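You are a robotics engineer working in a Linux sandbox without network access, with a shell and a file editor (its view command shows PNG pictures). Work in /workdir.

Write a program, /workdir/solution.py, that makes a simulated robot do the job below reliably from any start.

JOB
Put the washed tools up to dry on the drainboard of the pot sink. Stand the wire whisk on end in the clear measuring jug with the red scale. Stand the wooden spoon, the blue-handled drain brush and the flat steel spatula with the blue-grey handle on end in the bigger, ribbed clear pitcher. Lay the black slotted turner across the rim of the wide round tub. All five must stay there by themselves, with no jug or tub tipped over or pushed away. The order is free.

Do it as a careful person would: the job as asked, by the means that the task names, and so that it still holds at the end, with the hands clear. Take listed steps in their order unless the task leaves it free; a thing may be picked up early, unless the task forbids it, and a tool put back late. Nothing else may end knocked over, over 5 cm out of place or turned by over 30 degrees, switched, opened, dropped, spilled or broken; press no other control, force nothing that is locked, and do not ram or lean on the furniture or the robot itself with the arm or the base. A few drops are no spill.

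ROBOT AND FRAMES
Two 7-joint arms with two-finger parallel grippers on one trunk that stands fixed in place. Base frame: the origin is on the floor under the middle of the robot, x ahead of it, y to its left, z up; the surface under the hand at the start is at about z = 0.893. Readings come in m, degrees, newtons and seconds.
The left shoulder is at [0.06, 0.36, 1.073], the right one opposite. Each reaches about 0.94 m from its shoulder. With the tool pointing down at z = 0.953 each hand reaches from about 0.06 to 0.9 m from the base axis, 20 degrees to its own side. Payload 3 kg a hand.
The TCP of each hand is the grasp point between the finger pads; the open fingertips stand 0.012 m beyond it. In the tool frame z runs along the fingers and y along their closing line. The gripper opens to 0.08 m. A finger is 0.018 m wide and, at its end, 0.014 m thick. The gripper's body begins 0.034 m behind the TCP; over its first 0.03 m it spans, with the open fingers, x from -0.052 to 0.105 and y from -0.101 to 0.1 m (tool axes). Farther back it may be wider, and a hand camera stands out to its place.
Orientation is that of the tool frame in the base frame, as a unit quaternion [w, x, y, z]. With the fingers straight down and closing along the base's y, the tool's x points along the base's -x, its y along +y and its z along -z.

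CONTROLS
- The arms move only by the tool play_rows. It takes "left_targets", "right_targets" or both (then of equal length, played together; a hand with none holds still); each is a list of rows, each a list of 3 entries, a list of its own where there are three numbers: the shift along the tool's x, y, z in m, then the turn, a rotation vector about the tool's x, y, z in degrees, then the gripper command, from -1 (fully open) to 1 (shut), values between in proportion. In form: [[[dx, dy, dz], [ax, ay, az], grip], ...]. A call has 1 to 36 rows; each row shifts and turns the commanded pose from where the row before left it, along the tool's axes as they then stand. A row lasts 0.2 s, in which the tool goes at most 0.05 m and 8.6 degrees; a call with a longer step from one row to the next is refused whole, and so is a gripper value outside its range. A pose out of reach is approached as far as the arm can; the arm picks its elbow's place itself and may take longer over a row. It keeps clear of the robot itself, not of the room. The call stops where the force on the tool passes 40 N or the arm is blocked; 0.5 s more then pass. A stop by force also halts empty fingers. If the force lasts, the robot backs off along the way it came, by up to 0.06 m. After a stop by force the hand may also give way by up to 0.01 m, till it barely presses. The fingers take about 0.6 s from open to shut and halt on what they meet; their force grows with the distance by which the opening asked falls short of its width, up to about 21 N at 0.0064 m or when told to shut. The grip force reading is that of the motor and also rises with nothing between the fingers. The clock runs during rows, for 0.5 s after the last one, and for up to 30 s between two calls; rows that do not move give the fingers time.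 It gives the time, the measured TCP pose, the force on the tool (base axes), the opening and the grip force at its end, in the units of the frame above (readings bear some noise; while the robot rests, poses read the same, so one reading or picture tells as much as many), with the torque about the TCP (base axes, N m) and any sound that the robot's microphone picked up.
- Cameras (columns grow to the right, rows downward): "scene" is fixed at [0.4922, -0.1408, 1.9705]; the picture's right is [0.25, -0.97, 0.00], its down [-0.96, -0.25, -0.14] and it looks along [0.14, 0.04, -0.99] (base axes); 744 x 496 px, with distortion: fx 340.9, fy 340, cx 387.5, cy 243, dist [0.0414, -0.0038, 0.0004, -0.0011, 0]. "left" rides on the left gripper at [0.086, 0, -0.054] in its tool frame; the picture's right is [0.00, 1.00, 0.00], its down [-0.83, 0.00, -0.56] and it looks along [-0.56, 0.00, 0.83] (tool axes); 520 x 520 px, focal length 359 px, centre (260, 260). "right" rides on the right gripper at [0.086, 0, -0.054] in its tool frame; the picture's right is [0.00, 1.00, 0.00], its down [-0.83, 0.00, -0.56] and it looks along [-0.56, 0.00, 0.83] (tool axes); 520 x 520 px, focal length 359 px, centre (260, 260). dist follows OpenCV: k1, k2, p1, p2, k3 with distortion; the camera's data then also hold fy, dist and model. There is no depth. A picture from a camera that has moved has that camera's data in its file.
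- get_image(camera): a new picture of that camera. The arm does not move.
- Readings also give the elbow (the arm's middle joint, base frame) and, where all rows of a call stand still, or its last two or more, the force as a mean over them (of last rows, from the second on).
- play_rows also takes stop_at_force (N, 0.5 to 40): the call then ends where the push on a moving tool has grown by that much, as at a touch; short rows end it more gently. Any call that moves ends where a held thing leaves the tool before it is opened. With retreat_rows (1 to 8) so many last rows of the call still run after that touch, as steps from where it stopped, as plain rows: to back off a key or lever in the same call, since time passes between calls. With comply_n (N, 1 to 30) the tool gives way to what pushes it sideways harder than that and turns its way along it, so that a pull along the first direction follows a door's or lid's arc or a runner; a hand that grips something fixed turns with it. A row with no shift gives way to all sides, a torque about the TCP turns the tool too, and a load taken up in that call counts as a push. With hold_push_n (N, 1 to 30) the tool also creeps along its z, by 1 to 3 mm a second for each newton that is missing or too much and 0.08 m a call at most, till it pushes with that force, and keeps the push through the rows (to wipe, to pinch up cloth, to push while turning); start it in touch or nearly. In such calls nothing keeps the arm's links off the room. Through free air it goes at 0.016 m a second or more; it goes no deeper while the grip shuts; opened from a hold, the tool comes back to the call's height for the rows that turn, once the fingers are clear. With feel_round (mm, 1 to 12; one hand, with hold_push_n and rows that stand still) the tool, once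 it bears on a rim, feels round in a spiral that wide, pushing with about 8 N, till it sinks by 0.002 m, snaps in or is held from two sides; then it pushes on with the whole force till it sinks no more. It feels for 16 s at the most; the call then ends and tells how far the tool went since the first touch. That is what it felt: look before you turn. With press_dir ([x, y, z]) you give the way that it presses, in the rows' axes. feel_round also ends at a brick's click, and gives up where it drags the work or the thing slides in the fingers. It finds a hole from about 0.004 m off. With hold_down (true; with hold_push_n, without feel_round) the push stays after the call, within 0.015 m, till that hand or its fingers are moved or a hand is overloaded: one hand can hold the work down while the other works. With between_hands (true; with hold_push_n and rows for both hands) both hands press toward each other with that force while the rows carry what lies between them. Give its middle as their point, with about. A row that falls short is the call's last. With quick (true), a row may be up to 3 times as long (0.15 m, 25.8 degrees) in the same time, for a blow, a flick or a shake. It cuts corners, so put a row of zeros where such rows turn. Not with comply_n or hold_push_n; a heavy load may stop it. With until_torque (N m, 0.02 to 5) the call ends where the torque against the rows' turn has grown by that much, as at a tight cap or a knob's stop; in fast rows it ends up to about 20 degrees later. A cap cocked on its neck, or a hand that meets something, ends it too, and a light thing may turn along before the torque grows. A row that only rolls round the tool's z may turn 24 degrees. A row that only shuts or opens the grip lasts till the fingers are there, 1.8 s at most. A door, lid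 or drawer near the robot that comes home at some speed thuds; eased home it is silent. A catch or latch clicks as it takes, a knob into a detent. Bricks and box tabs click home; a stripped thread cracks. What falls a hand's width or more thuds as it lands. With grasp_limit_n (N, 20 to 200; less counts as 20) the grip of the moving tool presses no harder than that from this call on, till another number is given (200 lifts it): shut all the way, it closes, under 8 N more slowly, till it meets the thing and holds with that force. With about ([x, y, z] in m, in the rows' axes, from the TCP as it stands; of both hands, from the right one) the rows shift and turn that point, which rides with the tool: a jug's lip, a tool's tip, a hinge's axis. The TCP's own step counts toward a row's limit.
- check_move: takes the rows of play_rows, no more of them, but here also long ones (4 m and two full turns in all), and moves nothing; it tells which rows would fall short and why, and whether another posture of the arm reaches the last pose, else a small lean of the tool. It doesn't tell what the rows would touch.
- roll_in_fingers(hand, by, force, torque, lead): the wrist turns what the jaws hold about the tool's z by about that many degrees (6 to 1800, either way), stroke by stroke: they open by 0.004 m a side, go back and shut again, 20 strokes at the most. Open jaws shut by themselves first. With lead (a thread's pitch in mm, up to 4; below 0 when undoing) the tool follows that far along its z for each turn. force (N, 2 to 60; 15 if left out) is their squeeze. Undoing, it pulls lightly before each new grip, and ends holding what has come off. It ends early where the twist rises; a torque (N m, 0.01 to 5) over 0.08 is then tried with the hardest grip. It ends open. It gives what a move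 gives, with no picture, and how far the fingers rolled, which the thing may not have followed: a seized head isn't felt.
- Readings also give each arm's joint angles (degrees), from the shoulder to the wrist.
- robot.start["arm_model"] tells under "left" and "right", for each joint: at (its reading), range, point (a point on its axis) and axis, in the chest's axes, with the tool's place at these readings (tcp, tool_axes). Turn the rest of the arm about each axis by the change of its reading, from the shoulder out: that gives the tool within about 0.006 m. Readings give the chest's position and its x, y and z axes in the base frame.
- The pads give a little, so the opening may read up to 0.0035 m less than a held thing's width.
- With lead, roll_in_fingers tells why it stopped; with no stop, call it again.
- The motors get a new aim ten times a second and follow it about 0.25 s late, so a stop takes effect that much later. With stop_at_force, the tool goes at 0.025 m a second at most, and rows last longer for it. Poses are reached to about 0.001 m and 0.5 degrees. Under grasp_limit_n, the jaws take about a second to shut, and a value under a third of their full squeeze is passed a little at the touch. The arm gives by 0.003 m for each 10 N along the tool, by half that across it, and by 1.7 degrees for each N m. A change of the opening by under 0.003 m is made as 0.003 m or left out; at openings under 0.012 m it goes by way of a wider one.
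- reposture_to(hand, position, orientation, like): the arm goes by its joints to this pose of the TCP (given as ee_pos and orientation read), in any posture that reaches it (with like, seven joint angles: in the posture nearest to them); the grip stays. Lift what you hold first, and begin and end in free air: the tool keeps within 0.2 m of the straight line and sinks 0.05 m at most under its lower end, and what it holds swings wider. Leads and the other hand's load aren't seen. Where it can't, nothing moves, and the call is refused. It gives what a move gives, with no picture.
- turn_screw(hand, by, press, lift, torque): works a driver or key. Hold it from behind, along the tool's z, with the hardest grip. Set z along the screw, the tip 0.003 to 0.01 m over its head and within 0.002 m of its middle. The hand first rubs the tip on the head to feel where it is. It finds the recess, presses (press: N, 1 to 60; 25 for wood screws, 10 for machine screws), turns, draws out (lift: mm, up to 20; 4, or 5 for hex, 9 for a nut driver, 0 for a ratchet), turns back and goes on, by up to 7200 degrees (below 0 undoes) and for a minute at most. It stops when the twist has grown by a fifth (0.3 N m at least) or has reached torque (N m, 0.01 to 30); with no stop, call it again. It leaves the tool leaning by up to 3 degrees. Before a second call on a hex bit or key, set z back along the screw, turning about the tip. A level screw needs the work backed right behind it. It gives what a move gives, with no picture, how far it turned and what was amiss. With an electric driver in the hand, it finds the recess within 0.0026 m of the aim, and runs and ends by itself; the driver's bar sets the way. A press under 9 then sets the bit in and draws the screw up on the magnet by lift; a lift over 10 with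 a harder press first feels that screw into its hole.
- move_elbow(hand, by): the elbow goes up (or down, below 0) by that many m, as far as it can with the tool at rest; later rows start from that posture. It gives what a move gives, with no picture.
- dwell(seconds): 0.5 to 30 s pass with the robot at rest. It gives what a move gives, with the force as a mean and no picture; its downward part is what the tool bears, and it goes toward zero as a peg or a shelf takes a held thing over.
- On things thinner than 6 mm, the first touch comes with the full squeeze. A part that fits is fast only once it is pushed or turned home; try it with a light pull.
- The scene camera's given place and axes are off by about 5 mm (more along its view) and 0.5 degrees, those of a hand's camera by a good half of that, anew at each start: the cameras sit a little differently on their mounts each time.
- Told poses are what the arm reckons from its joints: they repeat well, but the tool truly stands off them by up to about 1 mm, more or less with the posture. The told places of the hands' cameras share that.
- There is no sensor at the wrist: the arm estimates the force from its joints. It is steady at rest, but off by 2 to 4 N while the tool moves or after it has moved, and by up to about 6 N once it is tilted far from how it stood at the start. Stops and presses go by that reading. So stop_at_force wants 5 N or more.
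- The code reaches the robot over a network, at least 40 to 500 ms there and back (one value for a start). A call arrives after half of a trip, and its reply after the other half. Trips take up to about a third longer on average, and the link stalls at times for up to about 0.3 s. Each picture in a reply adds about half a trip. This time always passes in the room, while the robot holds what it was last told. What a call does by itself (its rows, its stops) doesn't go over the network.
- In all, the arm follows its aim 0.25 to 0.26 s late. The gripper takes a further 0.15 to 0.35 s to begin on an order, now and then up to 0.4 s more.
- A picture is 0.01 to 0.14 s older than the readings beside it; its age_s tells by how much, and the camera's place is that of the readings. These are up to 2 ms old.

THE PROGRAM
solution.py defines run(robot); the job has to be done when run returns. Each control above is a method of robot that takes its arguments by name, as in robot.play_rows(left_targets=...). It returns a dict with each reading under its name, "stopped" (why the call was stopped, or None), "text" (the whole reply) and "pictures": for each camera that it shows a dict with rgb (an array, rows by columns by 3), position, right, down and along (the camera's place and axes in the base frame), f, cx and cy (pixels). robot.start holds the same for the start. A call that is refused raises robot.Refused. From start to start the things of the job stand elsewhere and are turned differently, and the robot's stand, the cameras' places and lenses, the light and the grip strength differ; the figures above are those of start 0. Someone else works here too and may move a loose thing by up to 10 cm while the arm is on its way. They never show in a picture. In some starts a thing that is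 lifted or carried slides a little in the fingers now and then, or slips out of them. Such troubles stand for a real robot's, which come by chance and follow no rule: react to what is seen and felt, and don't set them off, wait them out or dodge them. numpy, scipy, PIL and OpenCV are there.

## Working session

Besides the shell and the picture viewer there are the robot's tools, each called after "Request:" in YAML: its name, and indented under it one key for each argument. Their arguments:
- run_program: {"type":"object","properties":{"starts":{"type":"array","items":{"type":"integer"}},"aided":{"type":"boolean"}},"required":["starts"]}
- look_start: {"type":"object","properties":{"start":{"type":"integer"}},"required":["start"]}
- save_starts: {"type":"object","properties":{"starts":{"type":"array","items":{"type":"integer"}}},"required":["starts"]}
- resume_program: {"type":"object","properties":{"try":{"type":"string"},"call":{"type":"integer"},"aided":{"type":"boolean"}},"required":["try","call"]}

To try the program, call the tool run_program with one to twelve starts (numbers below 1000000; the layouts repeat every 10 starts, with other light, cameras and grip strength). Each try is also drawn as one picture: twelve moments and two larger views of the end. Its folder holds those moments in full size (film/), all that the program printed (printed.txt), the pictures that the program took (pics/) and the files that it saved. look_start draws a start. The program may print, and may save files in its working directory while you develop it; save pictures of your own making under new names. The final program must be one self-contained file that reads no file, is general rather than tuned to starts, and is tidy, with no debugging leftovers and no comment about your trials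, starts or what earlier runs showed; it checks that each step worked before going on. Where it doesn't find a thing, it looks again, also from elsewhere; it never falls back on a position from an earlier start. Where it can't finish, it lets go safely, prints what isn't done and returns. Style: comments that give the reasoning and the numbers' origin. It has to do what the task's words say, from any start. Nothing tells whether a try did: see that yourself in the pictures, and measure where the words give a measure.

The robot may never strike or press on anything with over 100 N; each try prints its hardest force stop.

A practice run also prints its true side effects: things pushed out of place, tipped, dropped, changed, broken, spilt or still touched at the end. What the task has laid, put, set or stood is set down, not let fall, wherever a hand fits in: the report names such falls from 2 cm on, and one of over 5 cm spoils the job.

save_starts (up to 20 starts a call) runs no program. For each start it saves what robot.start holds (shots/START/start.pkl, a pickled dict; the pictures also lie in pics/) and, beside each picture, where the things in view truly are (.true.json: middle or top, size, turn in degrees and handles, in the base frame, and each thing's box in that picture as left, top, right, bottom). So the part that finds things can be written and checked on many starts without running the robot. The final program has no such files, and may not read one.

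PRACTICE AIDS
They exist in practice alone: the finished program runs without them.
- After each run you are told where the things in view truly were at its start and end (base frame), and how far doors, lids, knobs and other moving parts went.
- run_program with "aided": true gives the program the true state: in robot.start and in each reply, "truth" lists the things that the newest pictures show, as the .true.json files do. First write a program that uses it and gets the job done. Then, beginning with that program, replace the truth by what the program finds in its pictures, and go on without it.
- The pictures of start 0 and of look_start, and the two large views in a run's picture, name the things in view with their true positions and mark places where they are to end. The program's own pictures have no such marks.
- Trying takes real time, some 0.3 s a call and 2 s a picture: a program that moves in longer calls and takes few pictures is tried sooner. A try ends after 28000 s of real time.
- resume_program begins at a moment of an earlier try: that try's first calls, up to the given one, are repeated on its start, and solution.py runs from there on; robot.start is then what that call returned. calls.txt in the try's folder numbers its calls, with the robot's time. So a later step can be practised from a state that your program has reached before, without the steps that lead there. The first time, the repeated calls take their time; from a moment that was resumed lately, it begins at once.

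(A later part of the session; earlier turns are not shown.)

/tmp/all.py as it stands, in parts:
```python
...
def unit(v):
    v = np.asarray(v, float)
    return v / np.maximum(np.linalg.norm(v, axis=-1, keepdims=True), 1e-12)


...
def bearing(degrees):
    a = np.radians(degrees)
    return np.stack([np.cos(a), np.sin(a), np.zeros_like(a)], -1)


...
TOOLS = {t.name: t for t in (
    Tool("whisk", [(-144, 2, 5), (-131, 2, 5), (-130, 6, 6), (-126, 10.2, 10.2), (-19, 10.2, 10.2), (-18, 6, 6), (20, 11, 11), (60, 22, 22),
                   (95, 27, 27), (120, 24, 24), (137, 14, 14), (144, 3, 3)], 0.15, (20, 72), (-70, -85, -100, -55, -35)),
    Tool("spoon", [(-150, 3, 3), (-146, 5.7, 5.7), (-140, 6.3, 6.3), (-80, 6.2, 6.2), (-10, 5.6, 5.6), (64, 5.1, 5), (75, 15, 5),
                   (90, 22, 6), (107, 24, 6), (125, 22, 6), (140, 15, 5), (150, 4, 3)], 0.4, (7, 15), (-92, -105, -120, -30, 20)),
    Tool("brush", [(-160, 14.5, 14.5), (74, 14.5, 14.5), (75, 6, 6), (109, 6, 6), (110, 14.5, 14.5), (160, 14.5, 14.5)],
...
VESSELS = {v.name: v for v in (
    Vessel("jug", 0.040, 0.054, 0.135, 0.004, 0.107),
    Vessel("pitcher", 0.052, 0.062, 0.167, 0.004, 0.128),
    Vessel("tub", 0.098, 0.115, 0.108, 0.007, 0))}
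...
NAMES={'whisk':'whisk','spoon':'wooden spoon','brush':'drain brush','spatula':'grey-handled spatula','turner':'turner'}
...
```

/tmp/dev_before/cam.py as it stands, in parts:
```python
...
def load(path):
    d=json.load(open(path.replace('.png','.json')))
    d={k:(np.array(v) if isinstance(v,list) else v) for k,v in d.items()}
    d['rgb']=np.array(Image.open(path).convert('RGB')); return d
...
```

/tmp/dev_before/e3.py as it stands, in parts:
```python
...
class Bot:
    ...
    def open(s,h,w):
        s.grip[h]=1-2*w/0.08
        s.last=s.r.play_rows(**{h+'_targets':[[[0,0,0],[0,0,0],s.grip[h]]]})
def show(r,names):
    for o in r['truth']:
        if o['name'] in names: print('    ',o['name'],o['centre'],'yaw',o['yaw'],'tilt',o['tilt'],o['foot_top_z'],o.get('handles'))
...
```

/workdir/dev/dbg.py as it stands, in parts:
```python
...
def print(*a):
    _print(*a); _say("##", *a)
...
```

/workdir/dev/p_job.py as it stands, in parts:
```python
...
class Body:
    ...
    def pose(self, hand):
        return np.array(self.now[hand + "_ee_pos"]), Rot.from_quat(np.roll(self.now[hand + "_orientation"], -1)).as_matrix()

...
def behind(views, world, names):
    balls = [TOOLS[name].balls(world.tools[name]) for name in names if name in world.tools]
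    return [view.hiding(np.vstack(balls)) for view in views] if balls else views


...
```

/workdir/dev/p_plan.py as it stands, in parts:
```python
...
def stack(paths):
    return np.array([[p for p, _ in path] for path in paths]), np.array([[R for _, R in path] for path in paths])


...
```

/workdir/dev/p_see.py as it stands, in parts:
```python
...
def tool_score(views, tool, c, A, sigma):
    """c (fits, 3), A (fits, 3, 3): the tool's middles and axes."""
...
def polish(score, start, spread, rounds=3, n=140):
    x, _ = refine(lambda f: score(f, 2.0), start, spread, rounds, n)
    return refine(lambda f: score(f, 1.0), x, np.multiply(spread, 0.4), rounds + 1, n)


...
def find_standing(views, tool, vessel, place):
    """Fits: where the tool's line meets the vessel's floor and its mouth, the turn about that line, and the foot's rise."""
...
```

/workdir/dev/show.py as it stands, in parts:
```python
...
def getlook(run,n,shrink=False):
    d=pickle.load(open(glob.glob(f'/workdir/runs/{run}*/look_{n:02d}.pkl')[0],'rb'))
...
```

```bash
cd /workdir; cut -c1-230 runs/011_start58/log.txt | awk 'NR>17'
```

```text
  plan turner left aside=False total 1.2 grasp 0.0 open 0.049 held [-62.  -0.   3.] cost 0.7 head 93 tip 0 entry [ 56. 153.] foot [ 56. 153.] lean 90 to -110 z 1.0142 checks 4/0
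## Taking the turner with the left hand.
-- look 2 t=45.1 cpu=31
  stop: stopped in row 7 (left hand): the held thing left the tool; the comman ([0.3806, -0.059, 0.9718], [1.5, -1.2, 0.3])
## Hitch: it slipped out of the fingers
  same: turner 0.63/0.65, tub 0.51/0.52, jug 0.87/0.88, pitcher 0.57/0.58, brush 0.46/0.46, spoon 0.47/0.48, spatula 0.82/0.84, whisk 0.64/0.64
-- look 3 t=64.0 cpu=36
  turner 0.00/0.72 True True put=False c [ 0.437 -0.069  0.903] lean 90 to 172 err [-3. -1.  0.]
  plan turner left aside=False total 1.4 grasp 0.0 open 0.049 held [-62.  -0.   3.] cost 0.7 head 75 tip 0 entry [ 125. -105.] foot [ 125. -105.] lean 90 to 140 z 1.0142 checks 9/0
## Taking the turner with the left hand.
  same: tub 0.50/0.50, jug 0.79/0.79, pitcher 0.56/0.56, brush 0.76/0.76, spoon 0.76/0.76, spatula 0.68/0.68, whisk 0.53/0.53
-- look 4 t=79.5 cpu=44
  stop: stopped in row 9 (left hand): the held thing left the tool; the comman ([0.3772, -0.0607, 0.9851], [0.3, 2.1, 2.1])
## Hitch: it slipped out of the fingers
  same: turner 0.62/0.66, tub 0.51/0.52, jug 0.87/0.87, pitcher 0.57/0.57, brush 0.47/0.48, spoon 0.50/0.50, spatula 0.85/0.86, whisk 0.65/0.65
-- look 5 t=98.1 cpu=48
  turner 0.00/0.72 True True put=False c [ 0.431 -0.066  0.903] lean 90 to 174 err [-1. -1.  0.]
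  plan turner left aside=False total 0.5 grasp 0.0 open 0.049 held [62. -0.  3.] cost 0.2 head -114 tip 0 entry [ 56. 153.] foot [ 56. 153.] lean 90 to -110 z 1.0142 checks 16/0
## Taking the turner with the left hand.
  same: tub 0.50/0.50, jug 0.78/0.78, pitcher 0.55/0.56, brush 0.76/0.76, spoon 0.77/0.77, spatula 0.68/0.68, whisk 0.54/0.54
-- look 6 t=114.7 cpu=56
  same: turner 0.56/0.57, tub 0.51/0.51, jug 0.88/0.89, pitcher 0.57/0.57, brush 0.51/0.51, spoon 0.66/0.67, spatula 0.83/0.83, whisk 0.65/0.65
-- look 7 t=132.3 cpu=59
  held 0.33/0.47 x [ 1.3 -3.5 -0.2  0.1 -0.5] CHANGED c [0.726 0.146 1.072] lean 91 to -110 err [-1. -5.  2.]
  carry cost 0.0 head -102 tip 0 entry [ 56. 153.] foot [ 56. 153.] lean 90 to -110 z 1.0140
  same: tub 0.44/0.51, jug 0.88/0.88, pitcher 0.65/0.65, brush 0.74/0.74, spoon 0.70/0.71, spatula 0.68/0.68, whisk 0.65/0.66
-- look 8 t=138.4 cpu=63
  held 0.44/0.48 x [ 1.   2.1  0.7  0.2 -0.5] same c [0.726 0.149 1.071] lean 90 to -110 err [-2. -5.  3.]
  stop: stopped in row 12 (left hand): the force on the tool changed by as muc ([0.7068, 0.0942, 1.0132], [0.0, -0.4, 0.8])
  same: tub 0.46/0.52, jug 0.87/0.87, pitcher 0.66/0.66, brush 0.74/0.74, spoon 0.71/0.71, spatula 0.67/0.67, whisk 0.65/0.66
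-- look 9 t=158.5 cpu=67
  plan brush left aside=False total 2.4 grasp 0.0 open 0.059 held [-80.   0.  -0.] cost 1.5 head 23 tip 0 entry [-12.   0.] foot [26.  3.] lean 6 to 23 z 1.1380 checks 23/0
## Taking the brush with the left hand.
  same: tub 0.45/0.46, jug 0.80/0.80, pitcher 0.55/0.55, brush 0.76/0.76, spoon 0.76/0.76, spatula 0.67/0.67, turner 0.62/0.62, whisk 0.52/0.52
-- look 10 t=173.3 cpu=74
  stop: stopped in row 2 (left hand): the held thing left the tool; the comman ([0.5438, -0.0318, 1.2447], [1.5, -0.2, -4.7])
## Hitch: it slipped out of the fingers
  same: brush 0.59/0.60, tub 0.46/0.47, jug 0.89/0.89, pitcher 0.59/0.60, spoon 0.51/0.52, spatula 0.62/0.62, whisk 0.65/0.65, turner 0.66/0.66
-- look 11 t=201.5 cpu=78
  tub 0.27/0.44 True True at [ 0.735  0.149 -2.086] err [-5. -3.]
  brush 0.00/0.67 True True put=False c [0.556 0.108 0.908] lean 90 to 93 err [ 1. -3. -6.]
  spoon 0.57/0.67 True True put=False c [0.415 0.228 0.9  ] lean 91 to -178 err [-1.  1. -3.]
  spatula -0.04/0.68 True True put=False c [0.432 0.001 0.898] lean 89 to -57 err [-3. -1.  0.]
  turner 0.48/0.61 True True put=True c [0.728 0.144 1.011] lean 90 to -109 err [ -4. -12.   2.]
  plan brush None checks 24/0
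  plan spoon right aside=False total 2.6 grasp 0.7 open 0.042 held [-92.  -0.  11.] cost 1.4 head 38 tip 0 entry [-4. -4.] foot [21. 23.] lean 8 to 23 z 1.1400 checks 26/0
## Taking the spoon with the right hand.
  same: jug 0.78/0.78, pitcher 0.55/0.55, whisk 0.53/0.53
-- look 12 t=218.2 cpu=86
  same: spoon 0.66/0.68, tub 0.44/0.45, jug 0.71/0.71, pitcher 0.50/0.52, spatula 0.74/0.74, whisk 0.51/0.52, turner 0.57/0.65, brush 0.66/0.67
-- look 13 t=242.5 cpu=90
  held -0.28/0.60 x [20.9 -0.1 -3.  -0.2  0. ] CHANGED c [ 0.688 -0.126  1.246] lean 21 to -142 err [-1. -1.  5.]
  brush 0.15/0.71 True True put=False c [0.579 0.106 0.908] lean 90 to 84 err [-2. -5.  0.]
  carry cost 3.4 head 53 tip 15 entry [-4. -8.] foot [17. 27.] lean 8 to 23 z 1.1432
  same: tub 0.44/0.47, jug 0.52/0.56, pitcher 0.50/0.53, spatula 0.72/0.72, whisk 0.48/0.49, turner 0.58/0.66
-- look 14 t=253.4 cpu=97
  held 0.69/0.76 x [-0.1  0.4 -0.3 -0.5 -0. ] same c [ 0.747 -0.096  1.235] lean 15 to -128 err [ 0. -1.  4.]
  stop: stopped in row 7 (right hand): the force on the tool changed by as muc ([0.7618, -0.0742, 1.1483], [1.4, -1.8, 3.1])
  same: tub 0.43/0.46, jug 0.74/0.74, pitcher 0.57/0.61, spatula 0.72/0.72, whisk 0.46/0.47, turner 0.59/0.66, brush 0.72/0.72
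-- look 15 t=285.8 cpu=102
  spoon 0.56/0.72 True True put=True c [ 0.809 -0.028  1.044] lean 11 to 40 err [ 3. -0.  0.]
  plan brush None checks 29/0
  plan spatula left aside=False total 5.3 grasp 0.0 open 0.055 held [-66.   0.   7.] cost 4.9 head 8 tip 0 entry [-16.  -4.] foot [  2. -15.] lean 17 to -7 z 1.1410 checks 33/0
## Taking the spatula with the left hand.
  same: tub 0.44/0.44, jug 0.79/0.79, pitcher 0.56/0.57, brush 0.69/0.70, spatula 0.68/0.68, turner 0.59/0.61, whisk 0.53/0.53
-- look 16 t=304.2 cpu=111
  stop: stopped in row 1 (left hand): the force on the tool passed its limit a ([0.4683, -0.0548, 0.9062], [-0.4, -0.2, 1.8])
  same: spatula 0.67/0.70, tub 0.45/0.45, jug 0.89/0.90, pitcher 0.60/0.61, whisk 0.65/0.65, turner 0.64/0.65, brush 0.49/0.53, spoon 0.75/0.75
-- look 17 t=322.5 cpu=116
  held 0.55/1.26 x [-0.4 -0.7  5.3  1.   0.4] CHANGED c [ 0.631 -0.083  1.268] lean 1 to 50 err [ 0. -0.  2.]
  carry cost 4.2 head 8 tip 0 entry [-16.  -4.] foot [  2. -15.] lean 17 to -7 z 1.1402
  same: tub 0.45/0.46, jug 0.92/0.92, pitcher 0.48/0.58, whisk 0.53/0.54, turner 0.48/0.53, brush 0.55/0.59, spoon 0.70/0.74
-- look 18 t=333.1 cpu=124
  held 0.61/0.74 x [-0.1  0.6  0.4  0.8  0.4] CHANGED c [ 0.756 -0.064  1.266] lean 0 to -110 err [ 1. -0.  1.]
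  stop: stopped in row 10 (left hand): the force on the tool changed by as muc ([0.7416, -0.0669, 1.1419], [0.8, -1.5, -4.1])
  same: tub 0.35/0.37, jug 0.97/0.97, pitcher 0.51/0.56, whisk 0.55/0.57, turner 0.59/0.61, brush 0.49/0.52, spoon 0.50/0.57
-- look 19 t=365.5 cpu=129
  spatula 0.09/0.72 True True put=True c [ 0.823 -0.061  1.049] lean 31 to -6 err [3. 1. 0.]
  turner 0.57/0.58 True True put=True c [0.732 0.152 1.011] lean 90 to -110 err [-0. -4.  2.]
  plan brush None checks 35/0
  plan whisk left aside=False total 4.7 grasp 0.2 open 0.050 held [-70.   0.  -0.] cost 3.9 head -60 tip 0 entry [-0.  0.] foot [-4. 16.] lean 24 to -75 z 1.1120 checks 38/0
## Taking the whisk with the left hand.
  same: tub 0.44/0.45, jug 0.79/0.79, pitcher 0.59/0.60, brush 0.70/0.70, spoon 0.64/0.66, whisk 0.52/0.52
-- look 20 t=383.6 cpu=138
  same: whisk 0.54/0.55, tub 0.46/0.46, jug 0.90/0.90, pitcher 0.59/0.63, turner 0.63/0.65, brush 0.67/0.68, spoon 0.75/0.80, spatula 0.90/0.92
-- look 21 t=409.4 cpu=144
  held 0.23/0.33 x [ 1.  -3.9  0.6  1.4 -0.5] same c [ 0.586 -0.09   1.202] lean 0 to -104 err [ 5. -5.  6.]
  tub 0.21/0.30 False False at [ 0.735  0.149 -2.086] err [-5. -3.]
  carry cost 3.0 head -60 tip 0 entry [0. 0.] foot [-4. 16.] lean 24 to -75 z 1.1118
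  same: jug 0.91/0.91, pitcher 0.49/0.55, turner 0.44/0.51, brush 0.50/0.51, spoon 0.69/0.76, spatula 0.96/0.98
-- look 22 t=419.9 cpu=151
  held 0.36/0.41 x [ 0.1 -2.9  0.   1.  -0.4] same c [ 0.65  -0.205  1.202] lean 0 to 165 err [ 4. -6.  6.]
  pitcher 0.27/0.54 True True at [  0.535   0.026 268.369] err [-235.   86.]
## Hitch: the tool or its place has shifted
  same: tub 0.43/0.46, jug 0.93/0.93, turner 0.56/0.60, brush 0.38/0.40, spoon 0.03/0.31, spatula 0.16/0.24
-- look 23 t=427.2 cpu=157
  held 0.27/0.36 x [ 0.6 -3.8  0.   0.7 -0.6] same c [ 0.586 -0.091  1.202] lean 0 to 61 err [ 4. -5.  6.]
  tub 0.20/0.31 True True at [ 0.743  0.145 -0.342] err [ 3. -7.]
  pitcher 0.27/0.47 True True at [  0.533  -0.01  283.904] err [-237.   50.]
  turner 0.14/0.50 True True put=True c [0.726 0.142 1.011] lean 90 to -109 err [ -6. -14.   2.]
  carry None
## Hitch: there is no room to put it
  same: jug 0.89/0.89, brush 0.31/0.40, spoon 0.07/0.30, spatula 0.03/0.46
-- look 24 t=427.2 cpu=165
  held 0.23/0.35 x [ 0.9 -3.6  0.2  0.6 -0.5] same c [ 0.586 -0.091  1.202] lean 0 to 61 err [ 4. -5.  6.]
  carry None
## Hitch: there is no room to put it
  same: tub 0.31/0.31, jug 0.89/0.89, pitcher 0.44/0.54, turner 0.50/0.50, brush 0.31/0.40, spoon 0.07/0.30, spatula 0.04/0.46
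-- look 25 t=427.2 cpu=174
  held 0.22/0.35 x [ 1.  -3.7  0.2  0.6 -0.5] same c [ 0.586 -0.091  1.202] lean 0 to 61 err [ 4. -5.  6.]
  carry None
## Hitch: there is no room to put it
  same: tub 0.31/0.31, jug 0.89/0.89, pitcher 0.45/0.52, turner 0.50/0.50, brush 0.31/0.40, spoon 0.07/0.30, spatula 0.03/0.47
-- look 26 t=427.2 cpu=182
  held 0.23/0.36 x [ 0.8 -3.6  0.1  0.5 -0.4] same c [ 0.586 -0.091  1.202] lean 0 to 61 err [ 3. -5.  6.]
  carry None
## Hitch: there is no room to put it
  same: tub 0.31/0.31, jug 0.87/0.87, pitcher 0.44/0.52, turner 0.50/0.50, brush 0.31/0.40, spoon 0.07/0.29, spatula 0.04/0.47
-- look 27 t=427.2 cpu=190
  held 0.23/0.35 x [ 0.8 -3.7  0.1  0.6 -0.5] same c [ 0.586 -0.091  1.202] lean 0 to 61 err [ 3. -5.  6.]
  carry cost 3.3 head 27 tip 0 entry [-115.  334.] foot [-115.  334.] lean 94 to -150 z 0.9076
  same: tub 0.32/0.32, jug 0.88/0.88, pitcher 0.46/0.55, turner 0.50/0.51, brush 0.31/0.40, spoon 0.07/0.30, spatula 0.04/0.48
-- look 28 t=475.6 cpu=197
  held 0.42/0.48 x [ 0.4 -3.   0.6  0.4 -0.1] same c [0.41  0.059 0.973] lean 94 to -150 err [-5. -3. -7.]
  pitcher 0.28/0.49 True True at [  0.767  -0.064 269.037] err [-3. -4.]
  spoon 0.68/0.81 True True put=True c [ 0.809 -0.026  1.045] lean 10 to 38 err [4. 1. 1.]
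## Hitch: the tool or its place has shifted
  same: tub 0.39/0.44, jug 0.88/0.88, turner 0.64/0.65, brush 0.65/0.66, spatula 0.77/0.86
-- look 29 t=481.0 cpu=201
  held 0.43/0.49 x [-0.2 -3.3 -0.   0.4 -0.1] same c [0.412 0.058 0.973] lean 94 to -150 err [-4. -3. -6.]
  carry cost 0.4 head 27 tip 0 entry [-115.  304.] foot [-115.  304.] lean 94 to -150 z 0.9076
  same: tub 0.39/0.46, jug 0.91/0.92, pitcher 0.60/0.64, turner 0.64/0.65, brush 0.65/0.66, spoon 0.81/0.81, spatula 0.77/0.86
-- look 30 t=488.1 cpu=206
  held 0.50/0.61 x [ 0.7 -3.5  0.4  0.5  0. ] CHANGED c [0.408 0.026 0.971] lean 93 to -150 err [-7. -5. -8.]
  stop: stopped in row 9 (left hand): the force on the tool changed by as much ([0.3537, -0.0038, 0.9084], [1.2, 0.3, 1.0])
  same: tub 0.39/0.46, jug 0.91/0.92, pitcher 0.60/0.63, turner 0.64/0.65, brush 0.66/0.67, spoon 0.81/0.81, spatula 0.77/0.86
-- look 31 t=514.4 cpu=210
  spatula 0.63/0.70 True True put=True c [ 0.82  -0.062  1.05 ] lean 32 to -4 err [-0. -0.  1.]
  turner 0.55/0.59 True True put=True c [0.731 0.15  1.011] lean 90 to -110 err [-1. -6.  2.]
  plan brush None checks 43/0
  plan whisk left aside=False total 4.7 grasp 0.0 open 0.050 held [-70.  -0.  -0.] cost 4.1 head -60 tip 15 entry [0. 0.] foot [-4. 16.] lean 24 to -75 z 1.1120 checks 48/0
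## Taking the whisk with the left hand.
  same: tub 0.38/0.45, jug 0.81/0.81, pitcher 0.56/0.61, brush 0.70/0.70, spoon 0.62/0.63, whisk 0.57/0.59
-- look 32 t=529.0 cpu=218
  same: whisk 0.47/0.47, tub 0.39/0.46, jug 0.91/0.91, pitcher 0.58/0.63, turner 0.64/0.65, brush 0.67/0.69, spoon 0.77/0.82, spatula 0.89/0.89
-- look 33 t=547.8 cpu=223
  held 0.12/0.30 x [ 1.6 -2.4  0.6  1.7 -0.1] same c [ 0.603 -0.118  1.197] lean 14 to -58 err [ 5. -7.  6.]
  carry cost 3.9 head -60 tip 15 entry [0. 0.] foot [-4. 16.] lean 24 to -75 z 1.1116
  same: tub 0.32/0.33, jug 0.92/0.92, pitcher 0.50/0.54, turner 0.51/0.55, brush 0.50/0.53, spoon 0.61/0.72, spatula 0.99/0.99
-- look 34 t=557.9 cpu=230
  held 0.34/0.45 x [ 0.3 -1.9 -0.1  1.7 -0.1] CHANGED c [ 0.668 -0.231  1.2  ] lean 15 to -61 err [ 6. -7.  8.]
  tub 0.35/0.45 True True at [ 0.734  0.149 -0.397] err [-6. -3.]
  turner 0.17/0.62 True True put=True c [0.729 0.146 1.011] lean 90 to -109 err [ -3. -10.   2.]
## Hitch: the tool or its place has shifted
  same: jug 0.75/0.77, pitcher 0.38/0.44, brush 0.66/0.68, spoon 0.51/0.55, spatula 1.08/1.07
-- look 35 t=563.9 cpu=234
  held 0.27/0.35 x [ 1.  -0.7  0.4  1.2  0.1] same c [ 0.601 -0.12   1.199] lean 15 to -60 err [ 5. -7.  8.]
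  carry cost 3.8 head -60 tip 15 entry [0. 0.] foot [-4. 16.] lean 24 to -75 z 1.1097
  same: tub 0.30/0.33, jug 0.92/0.92, pitcher 0.47/0.51, turner 0.55/0.55, brush 0.48/0.53, spoon 0.62/0.70, spatula 0.99/0.99
-- look 36 t=573.8 cpu=241
  held 0.33/0.42 x [ 0.3 -0.9 -0.8  1.6 -0. ] same c [ 0.667 -0.233  1.198] lean 15 to -61 err [ 6. -8.  6.]
  stop: stopped in row 5 (left hand): the force on the tool changed by as much ([0.6498, -0.2033, 1.1182], [-0.5, -0.2, -3.2])
  same: tub 0.43/0.44, jug 0.74/0.76, pitcher 0.37/0.44, turner 0.61/0.62, brush 0.66/0.68, spoon 0.53/0.57, spatula 1.08/1.08
-- look 37 t=606.1 cpu=245
  whisk 0.40/0.46 True True put=True c [ 0.66  -0.239  1.028] lean 28 to -74 err [ 3. -9.  1.]
  plan brush None checks 52/0
  plan brush None checks 52/0
## Not done: brush
  same: tub 0.43/0.45, jug 0.74/0.75, pitcher 0.51/0.57, brush 0.70/0.70, spoon 0.63/0.63, spatula 0.70/0.69, turner 0.58/0.58
```

View /workdir/runs/011_start58/film.png

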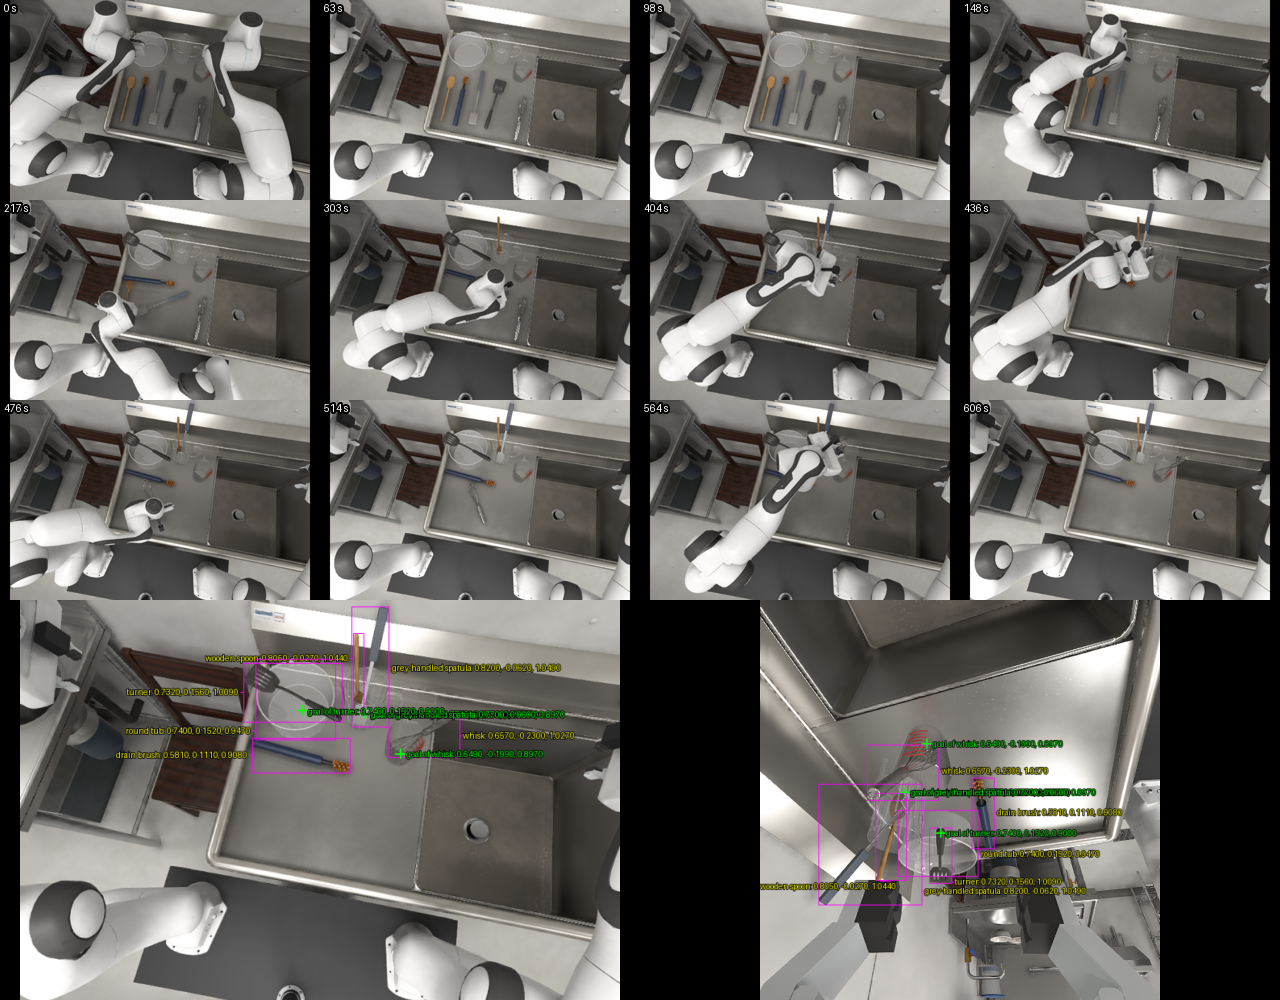

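```bash
cd /workdir; cat dev/show.py dev/off.py dev/tr.py; grep -n "" runs/011_start58/calls.txt | awk -F'[ :]+' '1' | sed -n 140,175p | cut -c1-200
```

```text
exec(open('/workdir/dev/off.py').read())
def getlook(run,n,shrink=False):
    d=pickle.load(open(glob.glob(f'/workdir/runs/{run}*/look_{n:02d}.pkl')[0],'rb'))
    job=Job(Record(start=d['start'])); job.body.now=d['now']; job.body.errors=d['errors']; d['world'].pop('put',0); vars(job.world).update(d['world']); job.held=d['held']
    return d,job,job.body.views(d['pics'],d.get('near'))
def draw(v,world,extra=(),layer=None):
    im=v.pic['rgb'][...,::-1].copy()
    if layer: im=cv2.cvtColor((v.maps[layer]*255).astype(np.uint8),cv2.COLOR_GRAY2BGR)
    im[v.free==0]=(im[v.free==0]*0.6+np.array([0,50,0])).astype(np.uint8)
    for n,(c,A) in [*world.tools.items(),*extra]:
        t=TOOLS[n]; ac=unit(np.cross(A[:,0],c-v.place)); s,w,th=t.outline.T; h=np.hypot(w*(ac@A[:,1]),th*(ac@A[:,2]))
        for k in (-1,1):
            for u in v.project(c+s[:,None]*A[:,0]+k*h[:,None]*ac):
                if abs(u).max()<2000: cv2.circle(im,(int(round(u[0])),int(round(u[1]))),1,(0,0,255),-1)
    for n,p in world.vessels.items():
        V=VESSELS[n]
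        for r,z in ((V.rim,V.height),(V.base,0.004)):
            for u in v.project(at_height(p[:2],BOARD)+ring(r,z,np.arange(0,360,20.))):
                if abs(u).max()<2000: cv2.circle(im,(int(round(u[0])),int(round(u[1]))),1,(255,255,0),-1)
    return cv2.copyMakeBorder(im,0,520-im.shape[0],0,0,0)
if __name__=='__main__' and 'show.py' in sys.argv[0]:
    rows=[]
    for a in sys.argv[1:]:
        run,n,*layer=a.split(':'); d,job,V=getlook(run,int(n)); extra=[]
        if job.held is not None:
            h=[h for h in HANDS if d['now'][h+'_gripper_force']>5]
            nm=[n for n in ORDER if n not in job.world.tools]
            if h and nm: extra=[(nm[0],out_of_hand(job.body.pose(h[0]),job.held))]
        rows.append(np.hstack([draw(v,job.world,extra,*layer) for v in V]))
    cv2.imwrite('/tmp/m.png',np.vstack(rows))
import sys,pickle,json,time,glob,os
def load(*fs): exec(compile(''.join(open('/workdir/dev/'+f).read() for f in fs),'/tmp/all.py','exec'),globals()); open('/tmp/all.py','w').write(''.join(open('/workdir/dev/'+f).read() for f in fs))
load(*[f for f in ('p_geom.py','p_arm.py','p_see.py','p_plan.py','p_job.py','tr.py') if os.path.exists('/workdir/dev/'+f)])
np.set_printoptions(linewidth=200,suppress=True,precision=3)
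def homes():
    for f in sorted(glob.glob('/workdir/runs/00[56]_*/look_home.pkl')):
        d=pickle.load(open(f,'rb')); s=int(f.split('start')[1].split('/')[0])
        T=true_state(json.load(open(f'/workdir/shots/{s%10}/pics/000_scene.true.json'))['things']); T.update(true_state(d['truth']))
        yield s,d,T
def world_of(T):
    w=World(); w.corner=T['spatula'][:2]+(-0.265,0.260)
    for n in VESSELS: w.vessels[n]=T[n]
    for n,t in TOOLS.items():
        c,A=t.lying(T[n][None,:2],T[n][None,2],np.zeros((1,2))); w.tools[n]=(c[0],A[0])
    return w
NAMES={'whisk':'whisk','spoon':'wooden spoon','brush':'drain brush','spatula':'grey-handled spatula','turner':'turner'}
def true_state(t):
    T={o['name']:o for o in t}; out={}
    for n,a in (('jug','measure sink'),('pitcher','pitcher sink')):
        if a in T: out[n]=np.array([*T[a]['top'][:2],T[a]['yaw']])
    if 'round tub' in T: out['tub']=np.array([*T['round tub']['centre'][:2],0])
    for n,m in NAMES.items():
        if m in T:
            o=T[m]; out[n]=np.array([*o['centre'][:2],o['yaw']+(90 if n=='brush' else 180 if n=='spatula' else 0)])
    return out
140:140 274.6 s check_move
141:141 276.4 s play_rows
142:142 282.5 s play_rows
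143:143 284.5 s reposture_to
144:144 285.8 s reposture_to
145:145 285.8 s get_image
146:146 285.9 s get_image
147:147 286.0 s get_image
148:148 294.7 s check_move
149:149 295.0 s check_move
150:150 295.3 s check_move
151:151 295.7 s check_move
152:152 297.1 s play_rows
153:153 303.1 s play_rows
154:154 304.2 s play_rows
155:155 304.3 s get_image
156:156 304.4 s get_image
157:157 304.5 s get_image
158:158 311.8 s play_rows
159:159 312.9 s play_rows
160:160 315.4 s play_rows
161:161 321.4 s play_rows
162:162 322.5 s reposture_to
163:163 322.6 s get_image
164:164 322.7 s get_image
165:165 322.8 s get_image
166:166 330.4 s check_move
167:167 331.4 s play_rows
168:168 333.1 s play_rows
169:169 333.2 s get_image
170:170 333.3 s get_image
171:171 333.4 s get_image
172:172 346.4 s play_rows
173:173 348.9 s play_rows
174:174 351.3 s play_rows
175:175 352.4 s play_rows
```

```bash
cd /workdir; cut -c1-230 runs/011_start53/log.txt | awk 'NR>17' | sed -n '/Taking the spoon/,$p' | grep -v same:
```

```text
## Taking the spoon with the left hand.
-- look 10 t=213.7 cpu=62
-- look 11 t=239.3 cpu=66
  held 0.62/0.74 x [ 0.4 -3.2  0.5 -1.6  0.1] CHANGED c [ 0.673 -0.123  1.241] lean 0 to -113 err [ 3. -0.  2.]
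  carry cost 5.0 head 3 tip 0 entry [-20.  -4.] foot [-10.  11.] lean 15 to 63 z 1.1375
-- look 12 t=251.1 cpu=73
  held 0.48/0.58 x [-0.8  1.5  2.8 -1.5  0.2] CHANGED c [ 0.802 -0.117  1.238] lean 1 to 21 err [ 3. -1.  2.]
  stop: stopped in row 11 (left hand): the force on the tool changed by as muc ([0.7866, -0.1168, 1.1391], [0.2, 2.2, -1.8])
-- look 13 t=287.7 cpu=78
  brush 0.52/0.52 True True put=True c [ 0.86  -0.095  1.057] lean 6 to 25 err [-2.  1. -1.]
  spoon 0.09/0.50 True True put=True c [ 0.859 -0.071  1.043] lean 13 to 68 err [21. 14. 18.]
  plan spatula left aside=False total 1.9 grasp 0.0 open 0.055 held [-66.   0.   7.] cost 1.6 head 3 tip 0 entry [-16.   0.] foot [-21. -24.] lean 26 to 78 z 1.1410 checks 19/0
## Taking the spatula with the left hand.
-- look 14 t=309.2 cpu=89
-- look 15 t=330.1 cpu=94
  held 0.55/0.94 x [-0.3  0.4  1.4 -1.2  0.5] CHANGED c [ 0.677 -0.119  1.267] lean 0 to 60 err [ 2. -1. -1.]
  carry cost 1.2 head 3 tip 0 entry [-16.   0.] foot [-21. -24.] lean 26 to 78 z 1.1419
-- look 16 t=342.6 cpu=102
  held 0.97/1.02 x [-0.5 -1.3 -0.8 -1.2  0.6] same c [ 0.805 -0.113  1.267] lean 0 to 96 err [ 2. -0. -2.]
  stop: stopped in row 13 (left hand): the force on the tool changed by as muc ([0.7955, -0.1123, 1.2128], [1.3, 3.6, -2.3])
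## Hitch: it met something on the way down
-- look 17 t=361.1 cpu=107
  held 0.91/0.96 x [-0.  -1.   0.1 -0.9  0.5] same c [ 0.676 -0.119  1.266] lean 0 to -34 err [ 1.  0. -2.]
  carry cost 3.0 head 18 tip 15 entry [  0. -12.] foot [  1. -31.] lean 28 to 93 z 1.1419
-- look 18 t=374.9 cpu=115
  held 0.89/0.96 x [-0.3 -0.7 -0.  -1.   0.4] same c [ 0.783 -0.138  1.261] lean 15 to -162 err [ 2.  0. -1.]
  stop: stopped in row 13 (left hand): the force on the tool changed by as muc ([0.7939, -0.133, 1.2119], [1.2, 3.5, -1.0])
## Hitch: it met something on the way down
-- look 19 t=393.0 cpu=121
  held 0.57/1.08 x [-1.9  0.4  0.3 -0.8  0.3] CHANGED c [ 0.658 -0.178  1.262] lean 13 to -161 err [ 2.  1. -0.]
  spoon 0.44/0.62 True True put=True c [ 0.841 -0.086  1.024] lean 32 to 40 err [ 2. -0. -1.]
  carry None
## Hitch: there is no room to put it
-- look 20 t=393.0 cpu=128
  held 1.09/1.09 x [ 0.3  1.6  0.3 -0.8  0.3] same c [ 0.658 -0.178  1.262] lean 13 to -161 err [ 2.  1. -0.]
  carry None
## Hitch: there is no room to put it
-- look 21 t=393.0 cpu=135
  held 1.08/1.08 x [ 0.3  1.5  0.3 -0.9  0.3] same c [ 0.658 -0.178  1.262] lean 13 to -161 err [ 2.  1. -0.]
  carry None
## Hitch: there is no room to put it
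-- look 22 t=393.0 cpu=143
  held 1.08/1.09 x [ 0.  -0.2  0.  -0.8  0.3] same c [ 0.658 -0.178  1.262] lean 13 to -161 err [ 2.  1. -0.]
  carry cost 1.4 head 88 tip 0 entry [-300.  -85.] foot [-300.  -85.] lean 89 to 90 z 0.9084
-- look 23 t=433.1 cpu=149
  held 0.48/0.76 x [ 0.3 -4.5 -0.8  0.   0.3] CHANGED c [ 0.521 -0.016  0.959] lean 89 to 90 err [ 0.  3. -2.]
  stop: stopped in row 12 (left hand): the force on the tool changed by as muc ([0.5217, 0.0419, 0.9063], [-0.1, -0.4, 1.4])
-- look 24 t=460.0 cpu=154
  brush 0.53/0.54 True True put=True c [ 0.861 -0.095  1.059] lean 8 to 17 err [-1.  1.  1.]
  spoon 0.46/0.50 True True put=True c [ 0.86  -0.073  1.045] lean 13 to 63 err [21. 13. 20.]
  plan spatula left aside=False total 1.9 grasp 0.0 open 0.055 held [-66.   0.   7.] cost 1.7 head 18 tip 15 entry [-16.  -4.] foot [-21. -29.] lean 28 to 78 z 1.1410 checks 25/0
## Taking the spatula with the left hand.
-- look 25 t=477.1 cpu=162
-- look 26 t=498.1 cpu=167
  held 0.60/1.04 x [-0.3  2.9  1.7 -1.  -0.2] CHANGED c [ 0.644 -0.168  1.26 ] lean 15 to -164 err [ 2.  1. -1.]
  carry cost 1.3 head 18 tip 15 entry [-16.  -4.] foot [-21. -29.] lean 28 to 78 z 1.1444
-- look 27 t=510.3 cpu=175
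  held 0.96/1.01 x [ 0.3 -0.2 -0.  -1.  -0.1] same c [ 0.766 -0.129  1.261] lean 15 to -161 err [ 2.  1. -1.]
  stop: stopped in row 13 (left hand): the force on the tool changed by as muc ([0.7787, -0.1247, 1.2126], [0.7, 3.1, -0.8])
## Hitch: it met something on the way down
-- look 28 t=529.0 cpu=181
  held 0.93/1.06 x [ 0.2 -0.1 -0.4 -1.   0. ] CHANGED c [ 0.643 -0.169  1.262] lean 15 to -162 err [ 3.  1. -1.]
  carry cost 2.4 head 3 tip 0 entry [-8. 16.] foot [-10.   5.] lean 17 to 78 z 1.1444
-- look 29 t=542.2 cpu=189
  held 0.99/1.09 x [-0.5 -1.4 -0.1 -1.1  0. ] same c [ 0.813 -0.098  1.269] lean 0 to 98 err [ 2.  0. -0.]
  stop: stopped in row 14 (left hand): the force on the tool changed by as muc ([0.8043, -0.0959, 1.2148], [0.5, 3.0, -1.6])
## Hitch: it met something on the way down
-- look 30 t=560.8 cpu=194
  held 0.55/0.91 x [-1.5 -1.2 -0.4 -1.   0.1] CHANGED c [ 0.682 -0.104  1.268] lean 2 to 5 err [ 1.  0. -1.]
  carry cost 2.7 head -12 tip 0 entry [-32.   8.] foot [-41.  -2.] lean 24 to 48 z 1.1429
-- look 31 t=572.7 cpu=201
  held 1.13/1.14 x [-0.1 -0.   0.1 -1.8  0. ] same c [ 0.789 -0.104  1.267] lean 0 to -132 err [ 1. -0. -0.]
  stop: stopped in row 12 (left hand): the force on the tool changed by as muc ([0.7805, -0.1031, 1.1418], [0.9, 1.6, -1.3])
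-- look 32 t=608.1 cpu=207
  brush 0.48/0.57 True True put=True c [ 0.859 -0.098  1.059] lean 5 to 23 err [-1. -0.  1.]
  spoon 0.45/0.49 True True put=True c [ 0.858 -0.072  1.049] lean 12 to 68 err [17. 14. 23.]
  spatula 0.26/0.53 True True put=True c [ 0.846 -0.061  1.065] lean 19 to 62 err [5. 1. 7.]
  plan whisk left aside=False total 6.6 grasp 0.0 open 0.050 held [-70.   0.  -0.] cost 5.8 head -66 tip 15 entry [0. 0.] foot [ 2. 16.] lean 24 to -96 z 1.1120 checks 32/0
## Taking the whisk with the left hand.
-- look 33 t=631.3 cpu=217
-- look 34 t=659.1 cpu=223
  held 0.39/0.44 x [ 0.3 -4.2 -0.  -1.  -0.1] same c [ 0.633 -0.106  1.198] lean 16 to 114 err [ 3. -4.  6.]
  spatula 0.61/0.76 True True put=True c [ 0.842 -0.06   1.056] lean 29 to 45 err [ 1.  2. -2.]
  carry cost 12.3 head -81 tip 0 entry [-8.  0.] foot [-6.  6.] lean 18 to -111 z 1.1122
-- look 35 t=672.6 cpu=230
  held 0.29/0.45 x [ 0.  -4.9 -0.6 -0.8 -0.2] CHANGED c [ 0.692 -0.251  1.206] lean 0 to -118 err [ 2. -5.  8.]
  stop: stopped in row 6 (left hand): the force on the tool changed by as much ([0.6899, -0.2544, 1.115], [0.5, 1.4, -1.3])
-- look 36 t=708.9 cpu=234
  spatula 0.50/0.54 True True put=True c [ 0.846 -0.061  1.065] lean 18 to 61 err [5. 1. 7.]
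  whisk 0.31/0.38 False False put=True c [ 0.679 -0.289  1.044] lean 18 to -111 err [  1. -10.  18.]
## Looking again from elsewhere for: whisk
-- look 37 t=723.5 cpu=242
-- look 38 t=729.9 cpu=243
  brush 0.58/0.62 True True put=True c [ 0.862 -0.099  1.058] lean 8 to 7 err [ 2. -1.  0.]
  spoon 0.42/0.43 True True put=True c [ 0.858 -0.073  1.044] lean 18 to 55 err [17. 13. 18.]
  spatula 0.64/0.86 True True put=True c [ 0.844 -0.06   1.057] lean 27 to 47 err [ 3.  2. -1.]
  whisk 0.30/0.43 True True put=True c [ 0.68  -0.284  1.025] lean 28 to -112 err [ 2. -5. -1.]
## All five tools are put up to dry.
```

```bash
cd /workdir; python3 dev/show.py 011_start53:13 011_start53:15 011_start53:16 && python3 -c "
import cv2; im=cv2.imread('/tmp/m.png'); print(im.shape)"
```

```text
(1560, 1784, 3)
```

View /tmp/m.png

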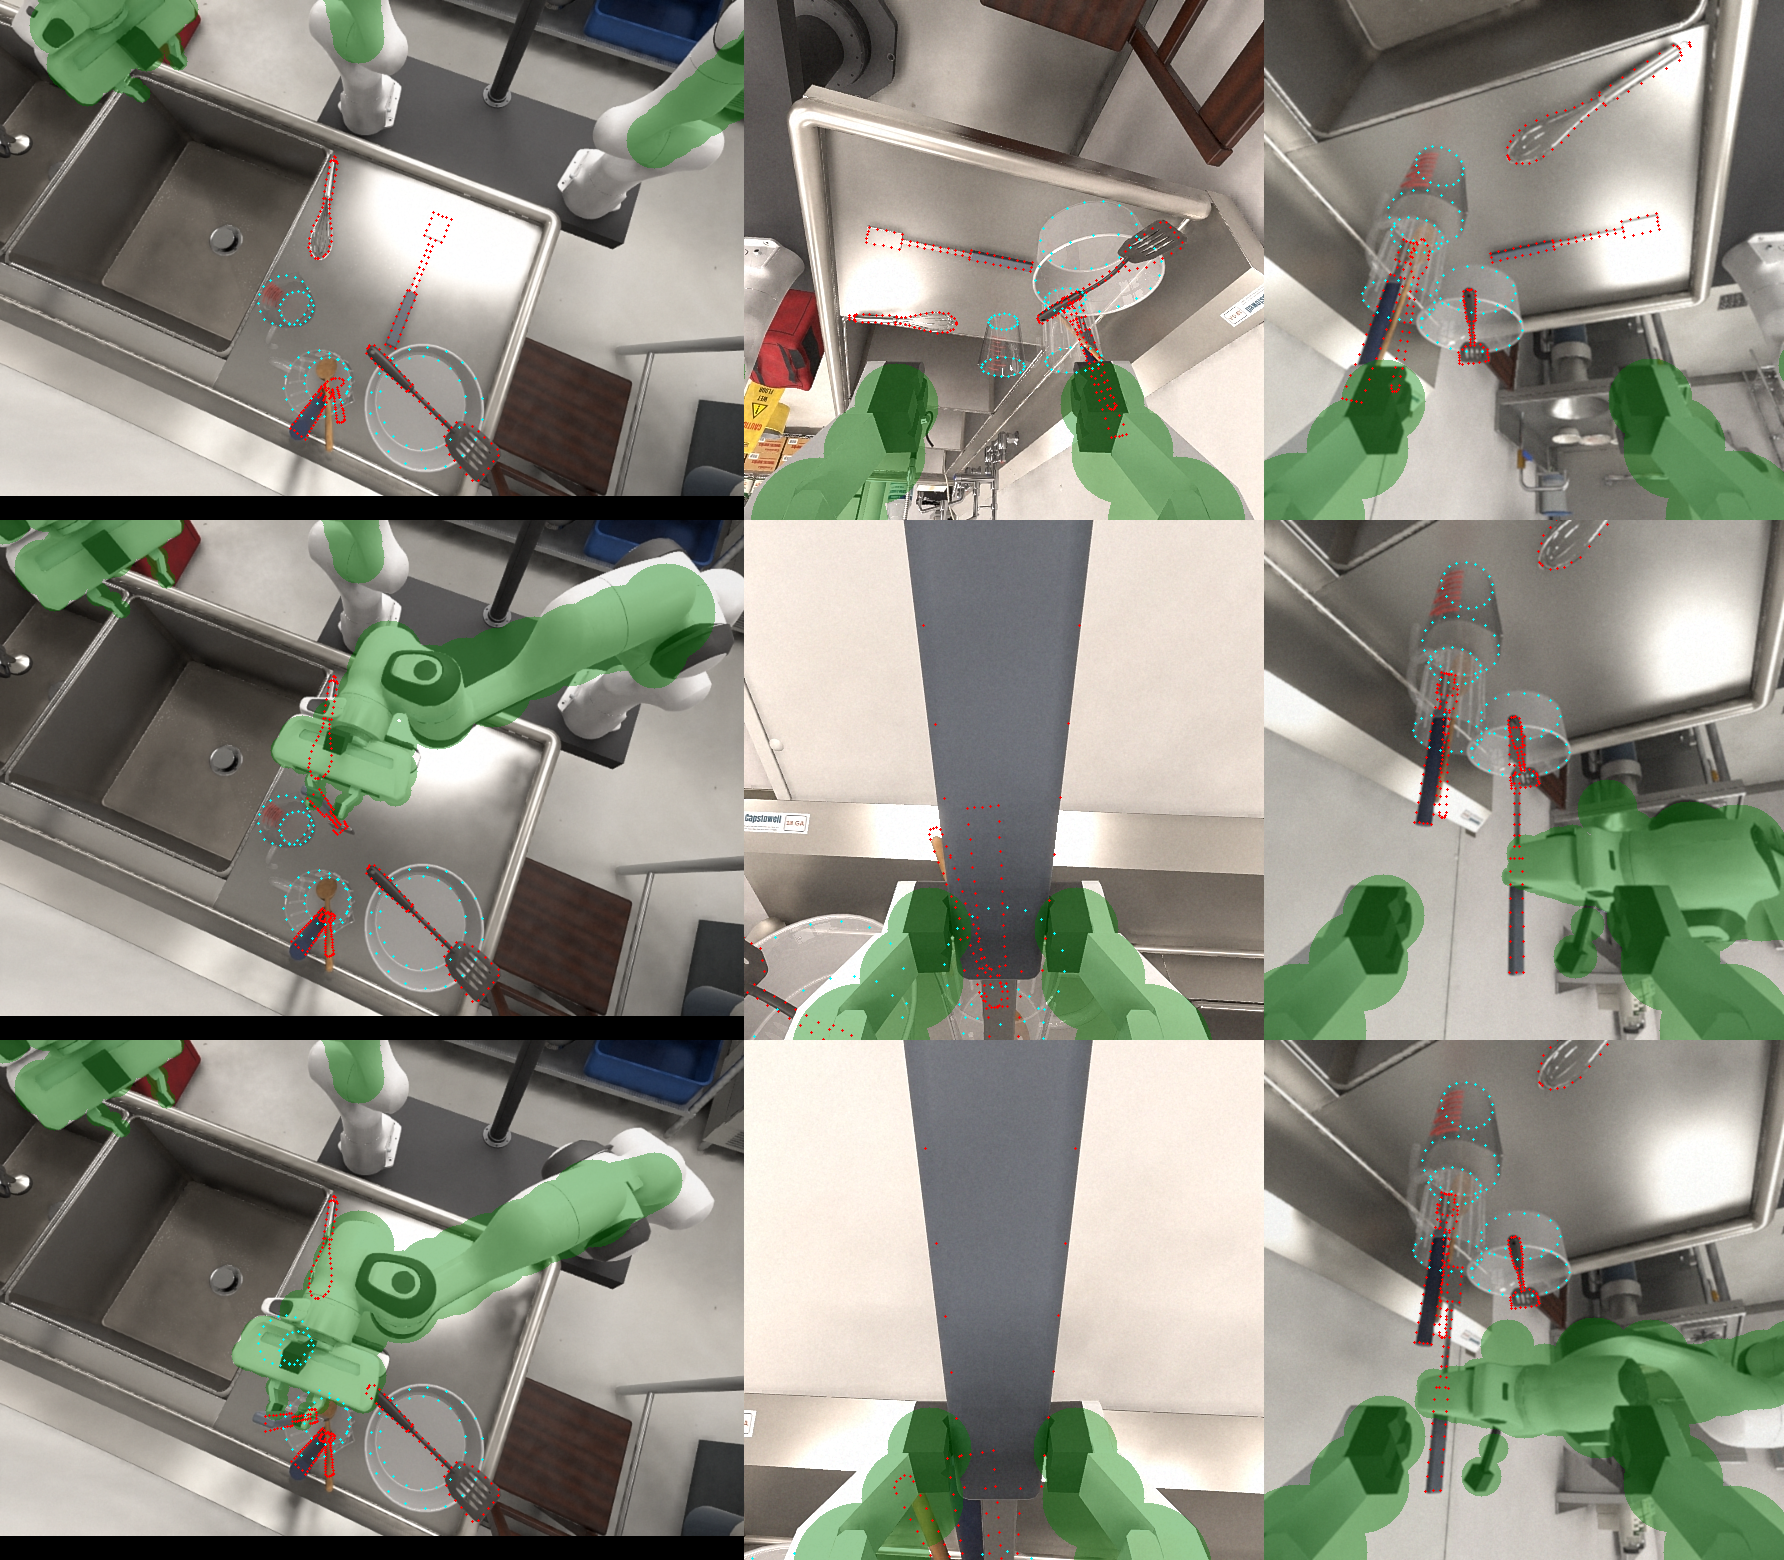

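```bash
cd /workdir; cat > /tmp/st.py <<'EOF'
exec(open('/workdir/dev/show.py').read())
def cases():
    for f in sorted(glob.glob('/workdir/runs/01[01]_*/look_*.pkl')):
        run=f.split('/')[-2]; n=int(f[-6:-4])
        d=pickle.load(open(f,'rb'))
        if d['near'] or d['held'] is not None: continue
        T={o['name']:o for o in d['truth']}
        names=[k for k in ('brush','spoon','spatula','whisk') if NAMES[k] in T and T[NAMES[k]]['centre'][2]>0.99]
        if names: yield run,n,names,T
if __name__=='__main__':
    d,job,V=getlook('011_start53',13)
    T={o['name']:o for o in d['truth']}; print(T['wooden spoon'])
    w=job.world; place=w.vessels['pitcher']; tool=TOOLS['spoon']
    for views in (V, behind(V,w,['brush'])):
        f=find_standing(views,tool,VESSELS['pitcher'],place); print(f.score,f.pose[0]-T['wooden spoon']['centre'],[tool_score([v],tool,f.pose[0][None],f.pose[1][None],1.0) for v in views])
        c=np.array(T['wooden spoon']['centre'])
        def poses(x):
            down=-unit(np.column_stack([x[:,3:5],np.ones(len(x))])); flat=unit(np.cross(down,bearing(x[:,5])))
            return c+x[:,:3],np.stack([down,np.cross(flat,down),flat],-1)
        best=max((polish(lambda x,s: tool_score(views,tool,*poses(x),s),[0,0,0,0.48,0.4,t],(0.002,0.002,0.002,0.05,0.05,20)) for t in (0,60,120)),key=lambda f:f[1])
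        print(best,[tool_score([v],tool,*poses(best[0][None]),1.0) for v in views])
EOF
python3 /tmp/st.py
```

```text
{'name': 'wooden spoon', 'centre': [0.838, -0.085, 1.025], 'size': [0.299, 0.048, 0.016], 'yaw': -139.0, 'tilt': 59, 'foot_top_z': [0.892, 1.157], 'handles': [[0.862, -0.065, 1.075]]}
0.41964842611833614 [0.011 0.008 0.014] [array([0.562]), array([0.231]), array([0.443])]
(array([  0.   ,   0.001,   0.005,   0.464,   0.406, 118.144]), 0.44200901888594457) [array([0.677]), array([0.103]), array([0.472])]
0.37623571757477886 [0.018 0.014 0.018] [array([0.508]), array([0.103]), array([0.336])]
(array([ -0.002,   0.   ,   0.   ,   0.469,   0.401, 106.105]), 0.343482615495021) [array([0.634]), array([-0.126]), array([0.38])]
```

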